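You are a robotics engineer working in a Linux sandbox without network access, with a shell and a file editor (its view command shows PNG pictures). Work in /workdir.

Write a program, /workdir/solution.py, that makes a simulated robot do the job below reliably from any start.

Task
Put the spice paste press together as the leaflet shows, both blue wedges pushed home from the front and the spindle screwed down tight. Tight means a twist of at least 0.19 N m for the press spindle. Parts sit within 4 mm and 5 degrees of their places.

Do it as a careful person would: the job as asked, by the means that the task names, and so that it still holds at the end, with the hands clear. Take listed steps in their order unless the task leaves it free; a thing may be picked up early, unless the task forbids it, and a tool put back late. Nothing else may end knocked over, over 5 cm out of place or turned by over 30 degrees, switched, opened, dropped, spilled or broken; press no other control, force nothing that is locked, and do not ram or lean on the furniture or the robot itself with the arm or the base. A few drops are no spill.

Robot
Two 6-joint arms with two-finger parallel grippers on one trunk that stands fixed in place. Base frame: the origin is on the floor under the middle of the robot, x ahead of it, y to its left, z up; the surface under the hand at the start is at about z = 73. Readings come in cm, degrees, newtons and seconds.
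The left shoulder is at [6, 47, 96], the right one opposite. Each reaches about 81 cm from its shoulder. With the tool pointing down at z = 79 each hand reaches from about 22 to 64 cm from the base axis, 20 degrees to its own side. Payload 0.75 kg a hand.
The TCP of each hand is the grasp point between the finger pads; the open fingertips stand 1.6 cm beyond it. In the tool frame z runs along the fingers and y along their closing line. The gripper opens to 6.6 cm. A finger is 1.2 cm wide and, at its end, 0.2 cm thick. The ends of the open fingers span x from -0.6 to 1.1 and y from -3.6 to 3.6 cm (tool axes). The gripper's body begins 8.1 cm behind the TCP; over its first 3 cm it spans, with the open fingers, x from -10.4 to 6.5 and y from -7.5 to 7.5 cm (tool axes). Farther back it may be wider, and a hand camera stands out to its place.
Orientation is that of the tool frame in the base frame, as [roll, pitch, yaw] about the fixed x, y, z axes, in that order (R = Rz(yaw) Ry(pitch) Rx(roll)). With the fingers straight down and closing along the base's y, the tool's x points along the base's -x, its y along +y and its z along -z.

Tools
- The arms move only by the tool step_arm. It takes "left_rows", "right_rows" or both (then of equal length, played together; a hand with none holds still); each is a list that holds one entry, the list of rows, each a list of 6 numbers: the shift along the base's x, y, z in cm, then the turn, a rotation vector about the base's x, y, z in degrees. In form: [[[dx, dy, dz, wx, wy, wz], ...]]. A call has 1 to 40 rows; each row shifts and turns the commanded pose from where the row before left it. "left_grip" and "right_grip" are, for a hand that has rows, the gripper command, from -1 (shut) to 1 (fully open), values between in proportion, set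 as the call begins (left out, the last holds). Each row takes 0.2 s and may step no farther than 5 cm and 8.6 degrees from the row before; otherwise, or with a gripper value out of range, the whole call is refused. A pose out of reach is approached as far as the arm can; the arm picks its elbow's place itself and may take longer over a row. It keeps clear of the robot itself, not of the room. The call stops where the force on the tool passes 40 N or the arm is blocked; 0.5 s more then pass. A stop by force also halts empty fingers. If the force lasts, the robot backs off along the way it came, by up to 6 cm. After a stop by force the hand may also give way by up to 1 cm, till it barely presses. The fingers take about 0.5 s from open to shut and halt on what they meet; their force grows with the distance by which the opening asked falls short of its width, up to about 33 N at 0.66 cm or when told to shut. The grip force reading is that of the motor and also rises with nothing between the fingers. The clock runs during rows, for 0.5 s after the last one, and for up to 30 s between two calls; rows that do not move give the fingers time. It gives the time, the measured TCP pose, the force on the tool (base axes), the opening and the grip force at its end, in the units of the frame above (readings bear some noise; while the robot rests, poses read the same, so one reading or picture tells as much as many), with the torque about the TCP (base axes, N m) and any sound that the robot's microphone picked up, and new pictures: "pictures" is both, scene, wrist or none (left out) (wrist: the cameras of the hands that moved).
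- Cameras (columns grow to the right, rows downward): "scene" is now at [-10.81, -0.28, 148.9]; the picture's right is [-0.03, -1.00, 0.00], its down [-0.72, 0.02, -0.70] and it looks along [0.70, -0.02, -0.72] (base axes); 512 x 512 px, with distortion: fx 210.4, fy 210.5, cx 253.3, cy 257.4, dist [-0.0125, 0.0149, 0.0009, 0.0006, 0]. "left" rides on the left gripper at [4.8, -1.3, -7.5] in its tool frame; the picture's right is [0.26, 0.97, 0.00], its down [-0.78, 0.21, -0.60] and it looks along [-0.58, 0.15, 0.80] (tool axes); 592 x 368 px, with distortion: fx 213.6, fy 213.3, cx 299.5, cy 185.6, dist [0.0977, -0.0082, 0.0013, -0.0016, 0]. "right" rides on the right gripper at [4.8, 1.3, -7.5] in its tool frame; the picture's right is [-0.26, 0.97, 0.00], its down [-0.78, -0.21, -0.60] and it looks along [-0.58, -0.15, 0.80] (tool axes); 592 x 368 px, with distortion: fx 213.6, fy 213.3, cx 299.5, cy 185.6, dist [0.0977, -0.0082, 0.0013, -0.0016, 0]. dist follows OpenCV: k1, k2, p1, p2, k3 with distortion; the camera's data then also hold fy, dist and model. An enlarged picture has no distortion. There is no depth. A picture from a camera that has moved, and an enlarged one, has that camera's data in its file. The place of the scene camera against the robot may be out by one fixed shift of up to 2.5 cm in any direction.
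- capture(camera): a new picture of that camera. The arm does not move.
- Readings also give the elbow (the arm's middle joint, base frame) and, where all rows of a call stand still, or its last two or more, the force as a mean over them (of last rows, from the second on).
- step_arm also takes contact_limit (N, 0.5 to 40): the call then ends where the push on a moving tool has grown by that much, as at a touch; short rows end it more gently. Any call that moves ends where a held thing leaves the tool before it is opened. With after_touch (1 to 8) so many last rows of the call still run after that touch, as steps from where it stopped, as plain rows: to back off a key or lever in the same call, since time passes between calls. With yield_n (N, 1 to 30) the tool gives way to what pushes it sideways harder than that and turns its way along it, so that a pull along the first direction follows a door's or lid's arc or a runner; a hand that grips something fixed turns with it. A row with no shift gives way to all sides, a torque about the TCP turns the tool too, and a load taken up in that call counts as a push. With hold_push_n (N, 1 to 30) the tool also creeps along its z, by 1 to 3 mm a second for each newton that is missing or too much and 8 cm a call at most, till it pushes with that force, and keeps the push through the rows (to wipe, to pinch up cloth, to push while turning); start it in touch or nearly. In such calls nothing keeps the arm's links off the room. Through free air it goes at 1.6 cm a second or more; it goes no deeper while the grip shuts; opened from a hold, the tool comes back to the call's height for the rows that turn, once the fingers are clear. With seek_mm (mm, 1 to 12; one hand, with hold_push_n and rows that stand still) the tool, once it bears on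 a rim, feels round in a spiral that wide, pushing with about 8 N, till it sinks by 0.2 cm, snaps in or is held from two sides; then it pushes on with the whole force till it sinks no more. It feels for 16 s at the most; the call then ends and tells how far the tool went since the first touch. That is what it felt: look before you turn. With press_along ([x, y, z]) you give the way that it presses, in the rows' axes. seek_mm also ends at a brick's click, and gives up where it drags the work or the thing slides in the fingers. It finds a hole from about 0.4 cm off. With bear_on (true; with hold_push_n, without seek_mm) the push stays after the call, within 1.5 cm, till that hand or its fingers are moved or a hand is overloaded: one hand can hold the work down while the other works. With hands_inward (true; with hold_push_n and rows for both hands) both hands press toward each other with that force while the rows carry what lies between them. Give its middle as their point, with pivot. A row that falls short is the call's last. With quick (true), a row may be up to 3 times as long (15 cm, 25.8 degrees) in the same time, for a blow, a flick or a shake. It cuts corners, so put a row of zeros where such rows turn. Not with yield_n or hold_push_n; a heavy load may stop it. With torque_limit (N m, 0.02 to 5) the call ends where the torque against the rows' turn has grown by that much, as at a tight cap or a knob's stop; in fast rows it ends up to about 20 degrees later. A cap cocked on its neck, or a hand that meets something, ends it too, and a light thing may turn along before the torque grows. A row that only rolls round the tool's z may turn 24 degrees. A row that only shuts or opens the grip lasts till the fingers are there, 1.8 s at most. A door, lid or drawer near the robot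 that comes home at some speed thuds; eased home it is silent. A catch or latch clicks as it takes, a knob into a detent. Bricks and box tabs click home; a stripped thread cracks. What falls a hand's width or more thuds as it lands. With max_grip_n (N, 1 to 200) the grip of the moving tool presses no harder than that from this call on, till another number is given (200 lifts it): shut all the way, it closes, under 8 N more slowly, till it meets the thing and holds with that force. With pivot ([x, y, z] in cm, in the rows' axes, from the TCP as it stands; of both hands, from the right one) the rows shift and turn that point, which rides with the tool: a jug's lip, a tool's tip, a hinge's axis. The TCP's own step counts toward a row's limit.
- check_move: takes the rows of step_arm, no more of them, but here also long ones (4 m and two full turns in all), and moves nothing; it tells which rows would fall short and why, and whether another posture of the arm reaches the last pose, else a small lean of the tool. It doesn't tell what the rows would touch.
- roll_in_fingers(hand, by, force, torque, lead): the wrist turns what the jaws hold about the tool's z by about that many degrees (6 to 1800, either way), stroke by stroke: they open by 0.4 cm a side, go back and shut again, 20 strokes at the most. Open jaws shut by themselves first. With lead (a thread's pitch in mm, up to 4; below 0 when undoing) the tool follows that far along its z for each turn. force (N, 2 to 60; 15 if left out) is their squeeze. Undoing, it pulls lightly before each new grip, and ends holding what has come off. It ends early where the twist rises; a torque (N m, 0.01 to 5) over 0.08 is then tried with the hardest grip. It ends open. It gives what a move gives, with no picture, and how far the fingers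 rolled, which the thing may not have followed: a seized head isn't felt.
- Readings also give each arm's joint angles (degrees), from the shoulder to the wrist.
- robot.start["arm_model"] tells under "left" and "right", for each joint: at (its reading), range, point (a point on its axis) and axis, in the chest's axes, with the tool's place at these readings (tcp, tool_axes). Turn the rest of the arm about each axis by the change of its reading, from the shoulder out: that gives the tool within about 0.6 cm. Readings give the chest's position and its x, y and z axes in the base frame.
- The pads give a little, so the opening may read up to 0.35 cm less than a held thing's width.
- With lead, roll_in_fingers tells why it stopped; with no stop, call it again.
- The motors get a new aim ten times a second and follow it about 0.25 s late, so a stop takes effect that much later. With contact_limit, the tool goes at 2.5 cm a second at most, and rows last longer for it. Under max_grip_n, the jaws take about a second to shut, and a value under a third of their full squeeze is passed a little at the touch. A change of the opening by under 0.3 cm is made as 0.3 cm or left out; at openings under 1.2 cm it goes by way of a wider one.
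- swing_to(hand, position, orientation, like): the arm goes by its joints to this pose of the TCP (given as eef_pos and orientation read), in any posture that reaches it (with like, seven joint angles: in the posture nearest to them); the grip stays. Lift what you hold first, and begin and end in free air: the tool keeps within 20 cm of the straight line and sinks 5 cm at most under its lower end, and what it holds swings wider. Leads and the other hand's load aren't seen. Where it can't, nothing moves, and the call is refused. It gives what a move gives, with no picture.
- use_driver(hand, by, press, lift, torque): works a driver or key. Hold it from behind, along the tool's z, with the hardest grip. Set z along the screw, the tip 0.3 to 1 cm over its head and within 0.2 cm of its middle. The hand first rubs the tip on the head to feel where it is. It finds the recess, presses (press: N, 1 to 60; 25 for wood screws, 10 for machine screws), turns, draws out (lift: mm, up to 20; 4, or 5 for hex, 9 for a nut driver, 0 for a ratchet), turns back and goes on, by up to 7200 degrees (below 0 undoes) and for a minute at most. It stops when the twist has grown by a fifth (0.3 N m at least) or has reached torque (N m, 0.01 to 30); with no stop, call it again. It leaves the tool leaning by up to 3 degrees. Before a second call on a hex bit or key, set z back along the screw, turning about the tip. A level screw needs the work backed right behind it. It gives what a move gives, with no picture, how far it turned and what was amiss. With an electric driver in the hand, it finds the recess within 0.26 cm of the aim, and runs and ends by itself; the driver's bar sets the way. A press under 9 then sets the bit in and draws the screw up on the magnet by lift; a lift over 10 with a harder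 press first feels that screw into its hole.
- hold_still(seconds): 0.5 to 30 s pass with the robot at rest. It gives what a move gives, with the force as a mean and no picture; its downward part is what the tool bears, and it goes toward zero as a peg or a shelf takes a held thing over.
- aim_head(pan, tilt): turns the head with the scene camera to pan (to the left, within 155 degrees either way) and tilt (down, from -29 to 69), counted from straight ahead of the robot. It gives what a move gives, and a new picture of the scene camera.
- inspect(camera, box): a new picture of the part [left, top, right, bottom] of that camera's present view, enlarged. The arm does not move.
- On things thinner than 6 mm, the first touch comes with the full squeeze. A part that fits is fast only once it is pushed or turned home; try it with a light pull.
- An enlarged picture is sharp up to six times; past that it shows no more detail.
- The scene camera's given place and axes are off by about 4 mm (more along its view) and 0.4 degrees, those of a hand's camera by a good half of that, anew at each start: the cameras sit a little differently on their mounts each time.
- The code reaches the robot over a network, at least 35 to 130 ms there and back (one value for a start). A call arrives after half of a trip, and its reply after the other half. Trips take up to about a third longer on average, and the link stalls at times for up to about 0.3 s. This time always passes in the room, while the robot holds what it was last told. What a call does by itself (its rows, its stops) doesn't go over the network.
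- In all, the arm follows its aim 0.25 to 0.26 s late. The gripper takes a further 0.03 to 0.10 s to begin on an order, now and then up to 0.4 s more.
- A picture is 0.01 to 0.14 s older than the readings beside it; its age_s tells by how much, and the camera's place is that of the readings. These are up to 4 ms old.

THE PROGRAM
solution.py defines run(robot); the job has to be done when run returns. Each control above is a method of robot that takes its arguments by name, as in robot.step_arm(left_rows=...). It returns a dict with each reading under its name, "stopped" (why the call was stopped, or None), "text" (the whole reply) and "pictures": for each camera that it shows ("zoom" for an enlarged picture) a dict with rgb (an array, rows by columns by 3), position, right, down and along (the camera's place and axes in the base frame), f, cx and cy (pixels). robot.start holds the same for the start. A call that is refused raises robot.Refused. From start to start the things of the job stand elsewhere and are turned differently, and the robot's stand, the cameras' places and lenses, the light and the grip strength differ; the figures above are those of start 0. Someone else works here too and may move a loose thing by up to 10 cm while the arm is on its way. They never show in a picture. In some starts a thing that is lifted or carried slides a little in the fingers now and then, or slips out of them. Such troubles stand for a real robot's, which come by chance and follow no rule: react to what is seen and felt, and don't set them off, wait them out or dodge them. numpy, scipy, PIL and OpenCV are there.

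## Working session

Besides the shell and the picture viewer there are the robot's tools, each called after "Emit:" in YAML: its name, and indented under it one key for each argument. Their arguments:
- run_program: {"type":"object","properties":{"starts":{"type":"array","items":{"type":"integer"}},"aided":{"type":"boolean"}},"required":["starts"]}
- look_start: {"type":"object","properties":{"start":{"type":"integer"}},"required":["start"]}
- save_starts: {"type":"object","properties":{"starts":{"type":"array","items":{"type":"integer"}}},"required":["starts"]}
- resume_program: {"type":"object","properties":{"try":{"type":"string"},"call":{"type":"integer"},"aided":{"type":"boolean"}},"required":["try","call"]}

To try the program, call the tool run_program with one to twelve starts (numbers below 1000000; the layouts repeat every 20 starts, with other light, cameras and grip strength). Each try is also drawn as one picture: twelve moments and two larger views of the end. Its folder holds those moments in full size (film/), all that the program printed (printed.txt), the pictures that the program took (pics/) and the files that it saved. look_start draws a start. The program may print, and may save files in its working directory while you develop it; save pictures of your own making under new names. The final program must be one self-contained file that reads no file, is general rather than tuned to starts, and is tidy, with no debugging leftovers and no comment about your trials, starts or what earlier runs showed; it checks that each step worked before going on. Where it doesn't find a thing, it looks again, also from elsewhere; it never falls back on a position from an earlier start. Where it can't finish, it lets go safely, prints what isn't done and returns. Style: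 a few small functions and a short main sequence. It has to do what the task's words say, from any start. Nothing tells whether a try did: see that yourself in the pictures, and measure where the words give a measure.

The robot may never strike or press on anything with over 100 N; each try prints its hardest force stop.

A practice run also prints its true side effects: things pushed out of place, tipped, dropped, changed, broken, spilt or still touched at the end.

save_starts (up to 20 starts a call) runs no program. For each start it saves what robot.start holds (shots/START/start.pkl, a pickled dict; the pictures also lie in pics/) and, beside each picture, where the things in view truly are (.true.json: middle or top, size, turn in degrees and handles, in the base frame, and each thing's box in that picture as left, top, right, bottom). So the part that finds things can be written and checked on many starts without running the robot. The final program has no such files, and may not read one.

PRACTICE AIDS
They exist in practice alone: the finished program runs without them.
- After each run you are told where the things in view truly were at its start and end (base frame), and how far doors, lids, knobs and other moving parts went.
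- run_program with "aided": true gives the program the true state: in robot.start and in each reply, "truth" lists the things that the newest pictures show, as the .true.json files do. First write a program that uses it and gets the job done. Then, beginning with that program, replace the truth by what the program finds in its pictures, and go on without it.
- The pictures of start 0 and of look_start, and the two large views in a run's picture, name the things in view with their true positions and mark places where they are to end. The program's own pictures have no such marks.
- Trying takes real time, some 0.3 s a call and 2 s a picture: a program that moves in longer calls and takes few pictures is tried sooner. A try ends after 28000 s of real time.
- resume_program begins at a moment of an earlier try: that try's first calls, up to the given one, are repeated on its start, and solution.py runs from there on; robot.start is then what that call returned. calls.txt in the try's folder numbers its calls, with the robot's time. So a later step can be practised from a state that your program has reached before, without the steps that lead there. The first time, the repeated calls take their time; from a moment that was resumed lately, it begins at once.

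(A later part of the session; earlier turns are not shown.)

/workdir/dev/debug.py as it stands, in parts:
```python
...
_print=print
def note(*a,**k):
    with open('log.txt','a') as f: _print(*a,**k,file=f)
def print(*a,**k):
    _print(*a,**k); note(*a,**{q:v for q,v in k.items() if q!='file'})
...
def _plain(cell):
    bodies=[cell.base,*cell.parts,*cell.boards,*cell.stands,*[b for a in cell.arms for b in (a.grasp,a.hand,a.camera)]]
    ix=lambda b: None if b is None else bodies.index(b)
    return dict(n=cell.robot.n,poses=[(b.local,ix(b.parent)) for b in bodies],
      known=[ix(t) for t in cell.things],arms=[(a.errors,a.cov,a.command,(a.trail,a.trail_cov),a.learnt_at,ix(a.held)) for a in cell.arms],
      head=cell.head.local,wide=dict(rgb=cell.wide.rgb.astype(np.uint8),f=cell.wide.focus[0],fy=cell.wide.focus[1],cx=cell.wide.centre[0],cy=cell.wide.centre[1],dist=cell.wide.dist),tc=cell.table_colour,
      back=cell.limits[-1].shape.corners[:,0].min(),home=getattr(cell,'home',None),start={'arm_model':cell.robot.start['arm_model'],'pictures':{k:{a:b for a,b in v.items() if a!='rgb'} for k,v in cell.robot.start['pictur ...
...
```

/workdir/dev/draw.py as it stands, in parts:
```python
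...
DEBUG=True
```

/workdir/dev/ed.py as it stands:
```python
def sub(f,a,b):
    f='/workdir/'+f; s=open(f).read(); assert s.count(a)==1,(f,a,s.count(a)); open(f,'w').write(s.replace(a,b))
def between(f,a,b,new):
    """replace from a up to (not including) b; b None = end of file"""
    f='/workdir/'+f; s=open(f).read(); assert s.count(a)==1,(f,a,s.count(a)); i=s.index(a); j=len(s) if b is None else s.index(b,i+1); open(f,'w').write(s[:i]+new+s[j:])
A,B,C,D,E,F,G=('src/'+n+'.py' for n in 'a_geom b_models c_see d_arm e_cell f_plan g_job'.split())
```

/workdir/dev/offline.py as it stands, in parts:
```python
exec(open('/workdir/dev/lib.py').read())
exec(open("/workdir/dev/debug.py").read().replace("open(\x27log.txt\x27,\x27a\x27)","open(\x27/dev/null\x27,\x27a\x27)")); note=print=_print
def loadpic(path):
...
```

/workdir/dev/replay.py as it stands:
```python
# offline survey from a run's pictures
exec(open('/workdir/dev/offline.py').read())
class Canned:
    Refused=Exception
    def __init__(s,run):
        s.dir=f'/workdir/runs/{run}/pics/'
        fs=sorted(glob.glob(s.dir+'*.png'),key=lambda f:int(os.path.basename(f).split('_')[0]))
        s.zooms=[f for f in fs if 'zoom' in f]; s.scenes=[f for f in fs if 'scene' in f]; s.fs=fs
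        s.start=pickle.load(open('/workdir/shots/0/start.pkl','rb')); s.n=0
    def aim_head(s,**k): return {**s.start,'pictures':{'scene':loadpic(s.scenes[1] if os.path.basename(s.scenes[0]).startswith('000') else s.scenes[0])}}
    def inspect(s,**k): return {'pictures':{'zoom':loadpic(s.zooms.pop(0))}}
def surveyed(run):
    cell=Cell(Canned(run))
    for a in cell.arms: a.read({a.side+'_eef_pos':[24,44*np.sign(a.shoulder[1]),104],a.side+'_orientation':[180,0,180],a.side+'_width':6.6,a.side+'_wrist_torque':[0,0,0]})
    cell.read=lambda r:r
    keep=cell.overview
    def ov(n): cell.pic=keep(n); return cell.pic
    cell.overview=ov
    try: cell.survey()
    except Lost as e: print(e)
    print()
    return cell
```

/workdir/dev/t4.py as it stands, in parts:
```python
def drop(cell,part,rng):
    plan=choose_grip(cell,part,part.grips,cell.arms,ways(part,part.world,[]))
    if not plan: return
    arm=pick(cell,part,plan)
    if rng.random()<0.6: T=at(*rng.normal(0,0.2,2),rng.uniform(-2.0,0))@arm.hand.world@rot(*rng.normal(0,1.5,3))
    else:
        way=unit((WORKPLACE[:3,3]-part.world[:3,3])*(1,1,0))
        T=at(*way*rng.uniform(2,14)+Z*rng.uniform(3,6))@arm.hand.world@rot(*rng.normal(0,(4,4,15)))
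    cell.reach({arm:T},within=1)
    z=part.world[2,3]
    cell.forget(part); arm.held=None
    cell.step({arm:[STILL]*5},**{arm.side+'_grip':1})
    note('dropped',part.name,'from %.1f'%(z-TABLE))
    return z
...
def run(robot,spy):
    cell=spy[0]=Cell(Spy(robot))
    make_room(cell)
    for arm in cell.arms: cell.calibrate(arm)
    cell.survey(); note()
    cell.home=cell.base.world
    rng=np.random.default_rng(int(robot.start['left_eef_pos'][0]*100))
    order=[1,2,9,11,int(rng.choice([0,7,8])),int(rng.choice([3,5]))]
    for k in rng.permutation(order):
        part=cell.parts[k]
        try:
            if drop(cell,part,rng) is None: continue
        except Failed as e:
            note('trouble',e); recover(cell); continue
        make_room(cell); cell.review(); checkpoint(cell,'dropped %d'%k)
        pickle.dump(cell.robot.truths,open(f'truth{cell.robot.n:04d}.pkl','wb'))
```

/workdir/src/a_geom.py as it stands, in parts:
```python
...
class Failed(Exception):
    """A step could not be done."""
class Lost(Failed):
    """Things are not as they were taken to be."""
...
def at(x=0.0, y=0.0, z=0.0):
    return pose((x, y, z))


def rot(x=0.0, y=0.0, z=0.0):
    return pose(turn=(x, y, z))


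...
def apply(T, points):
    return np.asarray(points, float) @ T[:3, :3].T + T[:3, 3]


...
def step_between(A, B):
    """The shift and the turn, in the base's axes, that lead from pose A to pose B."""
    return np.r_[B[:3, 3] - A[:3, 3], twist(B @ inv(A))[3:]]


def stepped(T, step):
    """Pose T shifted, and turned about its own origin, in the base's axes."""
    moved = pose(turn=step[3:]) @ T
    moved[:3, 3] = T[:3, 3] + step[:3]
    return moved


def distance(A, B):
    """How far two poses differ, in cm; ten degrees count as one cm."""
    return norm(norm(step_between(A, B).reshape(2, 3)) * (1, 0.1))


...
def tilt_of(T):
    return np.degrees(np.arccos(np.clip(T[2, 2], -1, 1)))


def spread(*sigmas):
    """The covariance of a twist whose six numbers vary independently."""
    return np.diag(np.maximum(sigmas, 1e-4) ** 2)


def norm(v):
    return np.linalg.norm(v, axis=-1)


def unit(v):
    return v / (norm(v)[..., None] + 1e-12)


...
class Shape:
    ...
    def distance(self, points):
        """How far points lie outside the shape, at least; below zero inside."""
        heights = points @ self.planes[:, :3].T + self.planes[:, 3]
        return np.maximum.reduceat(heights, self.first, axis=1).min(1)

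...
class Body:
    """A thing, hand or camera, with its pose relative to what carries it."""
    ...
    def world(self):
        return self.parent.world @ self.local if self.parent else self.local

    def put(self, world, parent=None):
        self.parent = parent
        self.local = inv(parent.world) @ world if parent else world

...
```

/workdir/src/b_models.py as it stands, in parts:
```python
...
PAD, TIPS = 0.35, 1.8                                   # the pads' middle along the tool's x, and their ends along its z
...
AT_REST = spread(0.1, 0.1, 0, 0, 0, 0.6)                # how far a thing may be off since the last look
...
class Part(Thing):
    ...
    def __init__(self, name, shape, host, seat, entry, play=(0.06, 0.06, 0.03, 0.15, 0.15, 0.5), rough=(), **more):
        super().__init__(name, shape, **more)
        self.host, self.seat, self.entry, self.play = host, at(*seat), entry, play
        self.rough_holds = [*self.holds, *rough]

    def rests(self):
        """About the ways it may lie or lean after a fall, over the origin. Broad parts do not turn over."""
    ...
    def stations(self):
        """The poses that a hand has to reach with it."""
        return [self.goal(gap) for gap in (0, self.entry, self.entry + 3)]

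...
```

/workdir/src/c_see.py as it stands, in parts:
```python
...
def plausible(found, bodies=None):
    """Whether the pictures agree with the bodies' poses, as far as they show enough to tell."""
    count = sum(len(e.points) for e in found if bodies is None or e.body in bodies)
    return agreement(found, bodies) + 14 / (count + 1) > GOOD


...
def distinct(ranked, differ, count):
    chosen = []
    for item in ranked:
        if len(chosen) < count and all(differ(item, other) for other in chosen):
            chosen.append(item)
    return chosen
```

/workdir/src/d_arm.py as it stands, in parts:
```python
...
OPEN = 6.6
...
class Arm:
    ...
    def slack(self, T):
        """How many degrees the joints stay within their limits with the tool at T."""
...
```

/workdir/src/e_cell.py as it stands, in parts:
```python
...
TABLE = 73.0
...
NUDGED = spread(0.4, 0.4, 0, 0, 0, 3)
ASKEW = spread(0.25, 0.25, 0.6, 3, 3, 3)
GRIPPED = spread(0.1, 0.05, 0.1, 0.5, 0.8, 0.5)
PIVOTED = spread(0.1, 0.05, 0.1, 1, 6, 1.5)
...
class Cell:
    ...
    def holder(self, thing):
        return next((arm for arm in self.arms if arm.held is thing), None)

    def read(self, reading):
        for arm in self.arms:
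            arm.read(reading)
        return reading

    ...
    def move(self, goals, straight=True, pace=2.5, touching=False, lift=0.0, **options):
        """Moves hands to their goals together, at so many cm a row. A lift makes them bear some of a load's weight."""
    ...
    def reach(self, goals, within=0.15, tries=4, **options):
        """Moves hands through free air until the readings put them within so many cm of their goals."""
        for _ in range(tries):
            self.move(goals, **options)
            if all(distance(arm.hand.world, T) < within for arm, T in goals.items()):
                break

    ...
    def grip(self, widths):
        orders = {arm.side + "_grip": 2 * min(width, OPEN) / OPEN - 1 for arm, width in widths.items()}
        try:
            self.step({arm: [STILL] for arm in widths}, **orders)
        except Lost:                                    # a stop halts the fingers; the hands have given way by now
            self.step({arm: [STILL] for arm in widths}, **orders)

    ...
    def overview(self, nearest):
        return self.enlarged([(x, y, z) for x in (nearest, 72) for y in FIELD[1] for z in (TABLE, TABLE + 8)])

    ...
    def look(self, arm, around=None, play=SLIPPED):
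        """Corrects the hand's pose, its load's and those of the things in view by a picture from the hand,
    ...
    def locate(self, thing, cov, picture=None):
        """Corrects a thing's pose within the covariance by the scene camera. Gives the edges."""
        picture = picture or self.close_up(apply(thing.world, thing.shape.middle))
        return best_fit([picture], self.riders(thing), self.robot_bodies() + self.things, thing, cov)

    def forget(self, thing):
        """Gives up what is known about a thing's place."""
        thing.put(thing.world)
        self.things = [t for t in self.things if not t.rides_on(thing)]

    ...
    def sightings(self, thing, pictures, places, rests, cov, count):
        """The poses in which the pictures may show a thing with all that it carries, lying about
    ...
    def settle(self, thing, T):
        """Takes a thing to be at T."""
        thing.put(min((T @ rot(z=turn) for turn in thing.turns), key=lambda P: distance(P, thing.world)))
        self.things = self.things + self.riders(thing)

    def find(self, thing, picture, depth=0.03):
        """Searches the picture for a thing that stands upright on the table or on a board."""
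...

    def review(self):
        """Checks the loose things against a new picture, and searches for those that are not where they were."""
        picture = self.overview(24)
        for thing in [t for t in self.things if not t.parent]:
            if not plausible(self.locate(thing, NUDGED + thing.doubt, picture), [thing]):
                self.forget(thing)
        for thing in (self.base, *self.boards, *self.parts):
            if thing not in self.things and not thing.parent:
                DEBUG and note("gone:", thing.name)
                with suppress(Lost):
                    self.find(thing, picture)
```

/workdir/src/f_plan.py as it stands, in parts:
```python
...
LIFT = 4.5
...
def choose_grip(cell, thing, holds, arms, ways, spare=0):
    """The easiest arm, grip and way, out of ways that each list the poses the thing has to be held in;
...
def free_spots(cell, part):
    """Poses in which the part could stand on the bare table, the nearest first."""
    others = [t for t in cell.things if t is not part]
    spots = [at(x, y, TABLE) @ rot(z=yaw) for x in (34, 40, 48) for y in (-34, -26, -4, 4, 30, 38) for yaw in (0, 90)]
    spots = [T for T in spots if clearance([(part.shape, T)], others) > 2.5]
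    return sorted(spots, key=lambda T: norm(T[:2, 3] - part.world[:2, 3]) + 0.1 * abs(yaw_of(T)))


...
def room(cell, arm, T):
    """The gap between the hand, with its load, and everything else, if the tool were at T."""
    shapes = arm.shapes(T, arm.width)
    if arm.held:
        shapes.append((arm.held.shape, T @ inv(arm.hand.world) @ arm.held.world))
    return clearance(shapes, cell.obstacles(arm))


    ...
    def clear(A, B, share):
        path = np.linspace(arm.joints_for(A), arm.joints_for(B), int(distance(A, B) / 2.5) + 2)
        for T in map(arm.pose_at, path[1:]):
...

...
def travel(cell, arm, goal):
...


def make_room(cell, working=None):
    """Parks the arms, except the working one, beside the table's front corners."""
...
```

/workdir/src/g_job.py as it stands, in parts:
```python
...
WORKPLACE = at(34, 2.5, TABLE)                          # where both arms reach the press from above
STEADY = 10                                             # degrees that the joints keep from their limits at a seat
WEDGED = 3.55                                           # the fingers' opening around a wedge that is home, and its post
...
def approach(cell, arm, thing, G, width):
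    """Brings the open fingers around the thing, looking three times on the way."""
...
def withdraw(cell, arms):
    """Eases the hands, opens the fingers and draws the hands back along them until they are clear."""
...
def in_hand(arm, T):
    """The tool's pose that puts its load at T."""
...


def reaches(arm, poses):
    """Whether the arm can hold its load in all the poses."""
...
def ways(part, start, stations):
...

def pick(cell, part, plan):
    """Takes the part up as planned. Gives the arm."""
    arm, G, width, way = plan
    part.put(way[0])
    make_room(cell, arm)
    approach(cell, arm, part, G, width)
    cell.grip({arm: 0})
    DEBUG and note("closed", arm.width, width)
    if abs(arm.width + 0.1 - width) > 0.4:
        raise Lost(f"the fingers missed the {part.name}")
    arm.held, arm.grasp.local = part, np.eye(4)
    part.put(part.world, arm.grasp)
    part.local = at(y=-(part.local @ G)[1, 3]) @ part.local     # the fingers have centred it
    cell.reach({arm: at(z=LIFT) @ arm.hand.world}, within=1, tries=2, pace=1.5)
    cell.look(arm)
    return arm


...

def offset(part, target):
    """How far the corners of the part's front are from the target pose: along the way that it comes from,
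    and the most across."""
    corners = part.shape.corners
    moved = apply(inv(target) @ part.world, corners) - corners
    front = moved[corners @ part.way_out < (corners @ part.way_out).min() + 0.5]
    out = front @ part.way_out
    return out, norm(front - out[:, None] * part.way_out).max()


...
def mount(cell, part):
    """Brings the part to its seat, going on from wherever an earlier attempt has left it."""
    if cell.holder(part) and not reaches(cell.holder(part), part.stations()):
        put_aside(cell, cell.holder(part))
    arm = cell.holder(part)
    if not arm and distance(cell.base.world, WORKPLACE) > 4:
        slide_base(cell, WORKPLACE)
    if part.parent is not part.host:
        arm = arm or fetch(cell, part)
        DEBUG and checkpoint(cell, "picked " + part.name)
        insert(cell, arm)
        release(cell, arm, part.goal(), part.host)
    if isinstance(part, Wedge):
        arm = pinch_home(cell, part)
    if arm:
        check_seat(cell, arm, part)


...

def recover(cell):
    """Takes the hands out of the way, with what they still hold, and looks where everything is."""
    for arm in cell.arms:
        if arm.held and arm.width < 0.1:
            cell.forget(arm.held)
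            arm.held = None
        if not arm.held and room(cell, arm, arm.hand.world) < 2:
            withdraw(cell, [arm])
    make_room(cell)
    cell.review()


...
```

```bash
cd /workdir; cat > /tmp/e.py <<'E'
exec(open('/workdir/dev/ed.py').read())
between(G,'def pick(cell, part, plan):','def offset(part, target):','''def take(cell, part, plan):
    """Closes a hand on the part as planned."""
    arm, G, width, way = plan
    part.put(way[0], part.parent)
    approach(cell, arm, part, G, width)
    short = part.shape.distance(apply(G, [(PAD, 0, z) for z in np.linspace(0, TIPS, 4)])).min()
    if short > 0.1:                                     # it lies flat, so the fingertips go down to what it lies on
        cell.grip({arm: width + 1.1})
        cell.move({arm: part.world @ G @ at(z=short + 0.55)}, pace=0.4, touching=True)
    cell.grip({arm: 0})
    DEBUG and note("closed", arm.width, width)
    if abs(arm.width + 0.1 - width) > 0.4:
        raise Lost(f"the fingers missed the {part.name}")
    arm.held, arm.grasp.local = part, np.eye(4)
    part.put(part.world, arm.grasp)
    part.local = at(y=-(part.local @ G)[1, 3]) @ part.local     # the fingers have centred it
    part.held_roughly, part.doubt = not any(G is own for own, _ in part.holds), AT_REST


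def pick(cell, part, plan):
    """Takes the part up as planned. Gives the arm."""
    arm, part.origin = plan[0], plan[3][0]
    make_room(cell, arm)
    try:
        take(cell, part, plan)
    except Lost:
        part.doubt = ASKEW
        raise
    cell.reach({arm: at(z=LIFT) @ arm.hand.world}, within=1, tries=2, pace=1.5)
    cell.look(arm)
    return arm


def release(cell, arm, T, host=None):
    arm.held.put(T, host)
    arm.held = None
    withdraw(cell, [arm])


def set_down(cell, arm, spot):
    part = arm.held
    travel(cell, arm, in_hand(arm, at(z=3) @ spot))
    cell.look(arm)
    cell.reach({arm: in_hand(arm, at(z=0.7) @ spot)}, pace=1.5)
    cell.move({arm: in_hand(arm, at(z=-0.5) @ spot)}, pace=0.5, touching=True)
    cell.look(arm)
    release(cell, arm, stepped(spot, step_between(spot, part.world) * (1, 1, 0, 0, 0, 1)))


def put_aside(cell, arm):
    """Sets the load down on the nearest free spot that the hand can bring it to, or where it came from."""
    def ease_of(spot):
        T = in_hand(arm, at(z=0.5) @ spot)
        return min(arm.slack(T), 0) + min(room(cell, arm, T), 0.3)

    set_down(cell, arm, max([*free_spots(cell, arm.held), arm.held.origin], key=ease_of))


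def plan_mount(cell, part, start, arms):
    """How to hold the part, from a pose that it starts in, all the way to its seat; None if there is no way."""
    return choose_grip(cell, part, part.holds, arms, ways(part, start, part.stations()), STEADY)


def hand_over(cell, giver, meeting):
    """Holds the load out to the other hand, which takes it in a grip that suits its seat. Gives that arm."""
    part, taker = giver.held, next(arm for arm in cell.arms if arm is not giver)
    travel(cell, giver, in_hand(giver, meeting))
    cell.look(giver)
    plan = plan_mount(cell, part, part.world, [taker])
    if not plan:
        raise Lost(f"the other hand cannot take the {part.name}")
    take(cell, part, plan)
    giver.held = None
    withdraw(cell, [giver])
    make_room(cell, taker)
    cell.look(taker)
    return taker


def fetch(cell, part):
    """Gets the part into a hand, in a grip that suits its seat: at once if it can be, else after
    setting it down elsewhere, else from the other hand. Gives the arm."""
    def plan_move(arms, goals):
        return choose_grip(cell, part, part.rough_holds, arms, [way for T in goals for way in ways(part, part.world, [T])])

    plan = plan_mount(cell, part, part.world, cell.arms)
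    if plan:
        return pick(cell, part, plan)
    for spot in free_spots(cell, part) if part.stands_alone else ():
        plan = plan_move(cell.arms, [spot])
        if plan and plan_mount(cell, part, spot, cell.arms):
            set_down(cell, pick(cell, part, plan), spot)
            return fetch(cell, part)
    for lean, arm in itertools.product((45, 65), sorted(cell.arms, key=lambda arm: norm(arm.shoulder - part.world[:3, 3]))):
        toward_other = MEETING @ rot(x=lean * np.sign(arm.shoulder[1]))
        plan = plan_move([arm], [toward_other @ rot(z=yaw) @ at(*-part.shape.middle) for yaw in (0, 90, 180, 270)])
        if plan:
            return hand_over(cell, pick(cell, part, plan), plan[3][-1])
    raise Failed(f"no way was found to hold the {part.name}")


''')
sub(G,'''STEADY = 10 ''','''MEETING = at(46, 0, TABLE + 18)                         # where one hand passes a part to the other
STEADY = 10 ''')
sub(G,'''    if cell.holder(part) and not reaches(cell.holder(part), part.stations()):
        put_aside(cell, cell.holder(part))
    arm = cell.holder(part)
''','''    arm = cell.holder(part)
    if arm and (part.held_roughly or not reaches(arm, part.stations())):
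        put_aside(cell, arm)
        arm = None
    if part not in cell.things:
        search(cell, part)
''')
sub(G,'def recover(cell):','''def peek(cell, place):
    """A picture of the place from the nearer hand's camera."""
    arm = min(cell.arms, key=lambda arm: norm(arm.shoulder - place))
    inward = unit((arm.shoulder - place) * (1, 1, 0))
    down = rot(z=np.degrees(np.arctan2(inward[1], inward[0]))) @ rot(x=180)
    poses = [at(*place + inward * back + Z * (back + 2)) @ down for back in (10, 13, 16, 20)]
    make_room(cell, arm)
    cell.grip({arm: OPEN})
    travel(cell, arm, max(poses, key=lambda T: min(arm.slack(T), 3) + min(room(cell, arm, T), 2)))
    picture = cell.look(arm)[0][0]
    picture.camera = Body("camera", local=arm.camera.world)
    return picture


def search(cell, part):
    """Finds a part however it lies: the scene camera suggests places, and a hand looks at each from nearby."""
    make_room(cell)
    scene, places = cell.overview(24), cell.places()
    seen = cell.sightings(part, [scene], places, part.rests(), TUMBLED, 30)
    ranked = sorted(seen, key=lambda s: 0.006 * norm(s[1][:2, 3] - part.world[:2, 3]) - s[0])
    for place in distinct([apply(T, part.shape.middle) for _, T in ranked], lambda a, b: norm(a - b) > 5, 4):
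        near = np.vstack([places[norm(places[:, :2] - place[:2]) < 5] + Z * rise for rise in (0, 0.6, 1.2, 1.8)])
        DEBUG and CANDS.clear()
        seen = cell.sightings(part, [scene, peek(cell, place)], near, part.rests(), TUMBLED, 20)
        DEBUG and searched(cell, part, place)
        if seen and seen[0][0] > 1.0:
            part.doubt = ASKEW
            return cell.settle(part, seen[0][1])
    raise Lost(f"the {part.name} was not found")


def recover(cell):''')
sub(G,'''    make_room(cell)
    cell.review()
''','''    make_room(cell)
    cell.review()
    for part in cell.parts if not any(arm.held for arm in cell.arms) else ():
        if part not in cell.things and not part.parent:
            with suppress(Lost):
                search(cell, part)
''')
between(E,'    def review(self):',None,'''    def review(self):
        """Checks the loose things against a new picture and forgets those that are not surely where they were.
        The base and the boards are searched for at once."""
        picture = self.overview(24)
        for thing in [t for t in self.things if not t.parent]:
            if thing.doubt is ASKEW or not plausible(self.locate(thing, NUDGED, picture), [thing]):
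                DEBUG and print("gone:", thing.name)
                self.forget(thing)
        for thing in (self.base, *self.boards):
            if thing not in self.things:
                self.find(thing, picture)
''')
sub(E,'GRIPPED = ','TUMBLED = spread(1, 1, 1, 10, 10, 8)\nGRIPPED = ')
sub(B,'''        self.rough_holds = [*self.holds, *rough]
''','''        self.rough_holds, self.stands_alone = [*self.holds, *rough], self.upright[2, 3] == 0
        self.origin, self.held_roughly = None, False    # where it was picked up, and how
''')
open('/workdir/dev/debug.py','a').write('''
def searched(cell,part,place):
    note('  search',part.name,'call',cell.robot.n,'at',place)
    for s,T,per in sorted(CANDS,key=lambda c:-c[0])[:3]: note('     %.2f'%s,apply(T,part.shape.middle),'tilt %.0f'%tilt_of(T),[(float(a),float(b),c) for a,b,c in per])
    pickle.dump(_plain(cell),open(f'cp{cell.robot.n:04d}.pkl','wb'))
''')
sub('dev/t4.py','part.grips','part.holds')
sub('dev/t4.py','''        make_room(cell); cell.review(); checkpoint''','''        try: search(cell,part)
        except Lost as e: note(e)
        part.doubt=AT_REST
        make_room(cell); cell.review(); checkpoint''')
sub('dev/t4.py','order=[1,2,9,11,int(rng.choice([0,7,8])),int(rng.choice([3,5]))]','order=[1,2,11,int(rng.choice([0,8,9])),int(rng.choice([3,5]))]')
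sub('dev/t4.py','rng.random()<0.6','rng.random()<0.4')
sub('dev/t4.py','''    cell.reach({arm:T},within=1)
''','''    if room(cell,arm,T)>0.3: cell.reach({arm:T},within=1)
''')
E
python3 /tmp/e.py; cat > /tmp/s2.py <<'E'
exec(open('/workdir/dev/replay.py').read())
for run in sys.argv[1:]:
    t=time.time(); _print(run,end=' '); cell=surveyed(run)
E
(OMP_NUM_THREADS=1 python3 /tmp/s2.py 035_start2{0,1,2,3,4,5,6,7,8,9} > /tmp/o1.txt 2>&1 & OMP_NUM_THREADS=1 python3 /tmp/s2.py 036_start3{0,1,2,3,4,5,6,7,8,9} > /tmp/o2.txt 2>&1; wait); cat /tmp/o1.txt /tmp/o2.txt | sed 's/[a-z]\+ \+//g; s/red//g' | cut -c1-140
```

```text
035_start20 1.22 1.61 1.59 1.37 1.3 1.45 1.44 1.34 1.35 1.31 1.5 1.39 1.15 1.22 1.13 
035_start21 1.23 1.59 1.52 1.41 1.3 1.42 1.36 1.35 1.31 1.31 1.42 1.42 1.22 1.25 1.22 
035_start22 1.21 1.6 1.57 1.39 1.31 1.41 1.38 1.26 1.35 1.33 1.5 1.46 1.24 1.21 1.16 
035_start23 1.19 1.64 1.62 1.35 1.27 1.37 1.42 1.33 1.35 1.34 1.46 1.45 1.18 1.21 1.08 
035_start24 1.21 1.59 1.59 1.32 1.27 1.41 1.33 1.24 1.26 1.26 1.45 1.39 1.18 1.19 1.14 
035_start25 1.23 1.6 1.58 1.38 1.3 1.44 1.41 1.34 1.33 1.3 1.47 1.38 1.21 1.27 1.17 
035_start26 1.17 1.53 1.52 1.34 1.2 1.42 1.37 1.27 1.29 1.26 1.49 1.42 1.17 1.2 1.06 
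035_start27 1.2 1.57 1.57 1.32 1.29 1.39 1.24 1.23 1.3 1.29 1.42 1.38 1.12 1.21 1.11 
035_start28 1.18 1.57 1.56 1.3 1.28 1.38 1.31 1.27 1.32 1.27 1.38 1.35 1.1 1.2 1.12 
035_start29 1.24 1.61 1.55 1.35 1.32 1.4 1.37 1.33 1.43 1.39 1.5 1.45 1.17 1.26 1.21 
036_start30 1.17 1.59 1.56 1.31 1.28 1.35 1.26 1.23 1.36 1.29 1.48 1.43 1.17 1.23 1.18 
036_start31 1.21 1.57 1.57 1.29 1.28 1.41 1.37 1.33 1.32 1.29 1.45 1.41 1.14 1.21 1.01 
036_start32 1.18 1.37 1.3 1.2 1.28 1.31 1.19 1.15 1.32 1.31 1.4 1.34 1.09 1.16 1.2 
036_start33 1.22 1.59 1.52 1.36 1.32 1.39 1.34 1.29 1.26 1.24 1.46 1.4 1.24 1.25 1.18 
036_start34 1.22 1.55 1.54 1.42 1.29 1.42 1.4 1.36 1.33 1.24 1.44 1.34 1.19 1.16 1.15 
036_start35 1.25 1.63 1.6 1.4 1.35 1.44 1.42 1.35 1.38 1.36 1.49 1.43 1.18 1.27 1.21 
036_start36 1.21 1.58 1.66 1.29 1.25 1.41 1.32 1.24 1.27 1.27 1.42 1.37 1.13 1.23 1.23 
036_start37 1.18 1.53 1.37 1.3 1.26 1.31 1.33 1.23 1.4 1.32 1.46 1.42 1.09 1.22 1.11 
036_start38 1.22 1.6 1.56 1.39 1.29 1.43 1.39 1.37 1.37 1.29 1.47 1.42 1.17 1.24 1.18 
036_start39 1.21 1.56 1.46 1.32 1.31 1.42 1.34 1.32 1.29 1.26 1.47 1.37 1.09 1.21 1.13 
```

```bash
cd /workdir; ls; wc -l src/*.py dev/*.py
```

```text
dev
pics
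runs
shots
solution.py
src
start0
   215 src/a_geom.py
   195 src/b_models.py
   271 src/c_see.py
   156 src/d_arm.py
   267 src/e_cell.py
   114 src/f_plan.py
   468 src/g_job.py
     7 dev/build.py
    11 dev/calls.py
    91 dev/debug.py
    12 dev/draw.py
    35 dev/dry.py
     6 dev/ed.py
    26 dev/fallen.py
    40 dev/fit_kf.py
    34 dev/fit_lag.py
    34 dev/fric.py
   120 dev/hdr.py
     6 dev/lib.py
     4 dev/m.py
    13 dev/mont.py
    27 dev/offline.py
    14 dev/pecks.py
    21 dev/plan.py
    14 dev/plot.py
    52 dev/pmodels.py
    22 dev/replay.py
    16 dev/t1.py
    13 dev/t2.py
     7 dev/t3.py
    34 dev/t4.py
  2345 total
```

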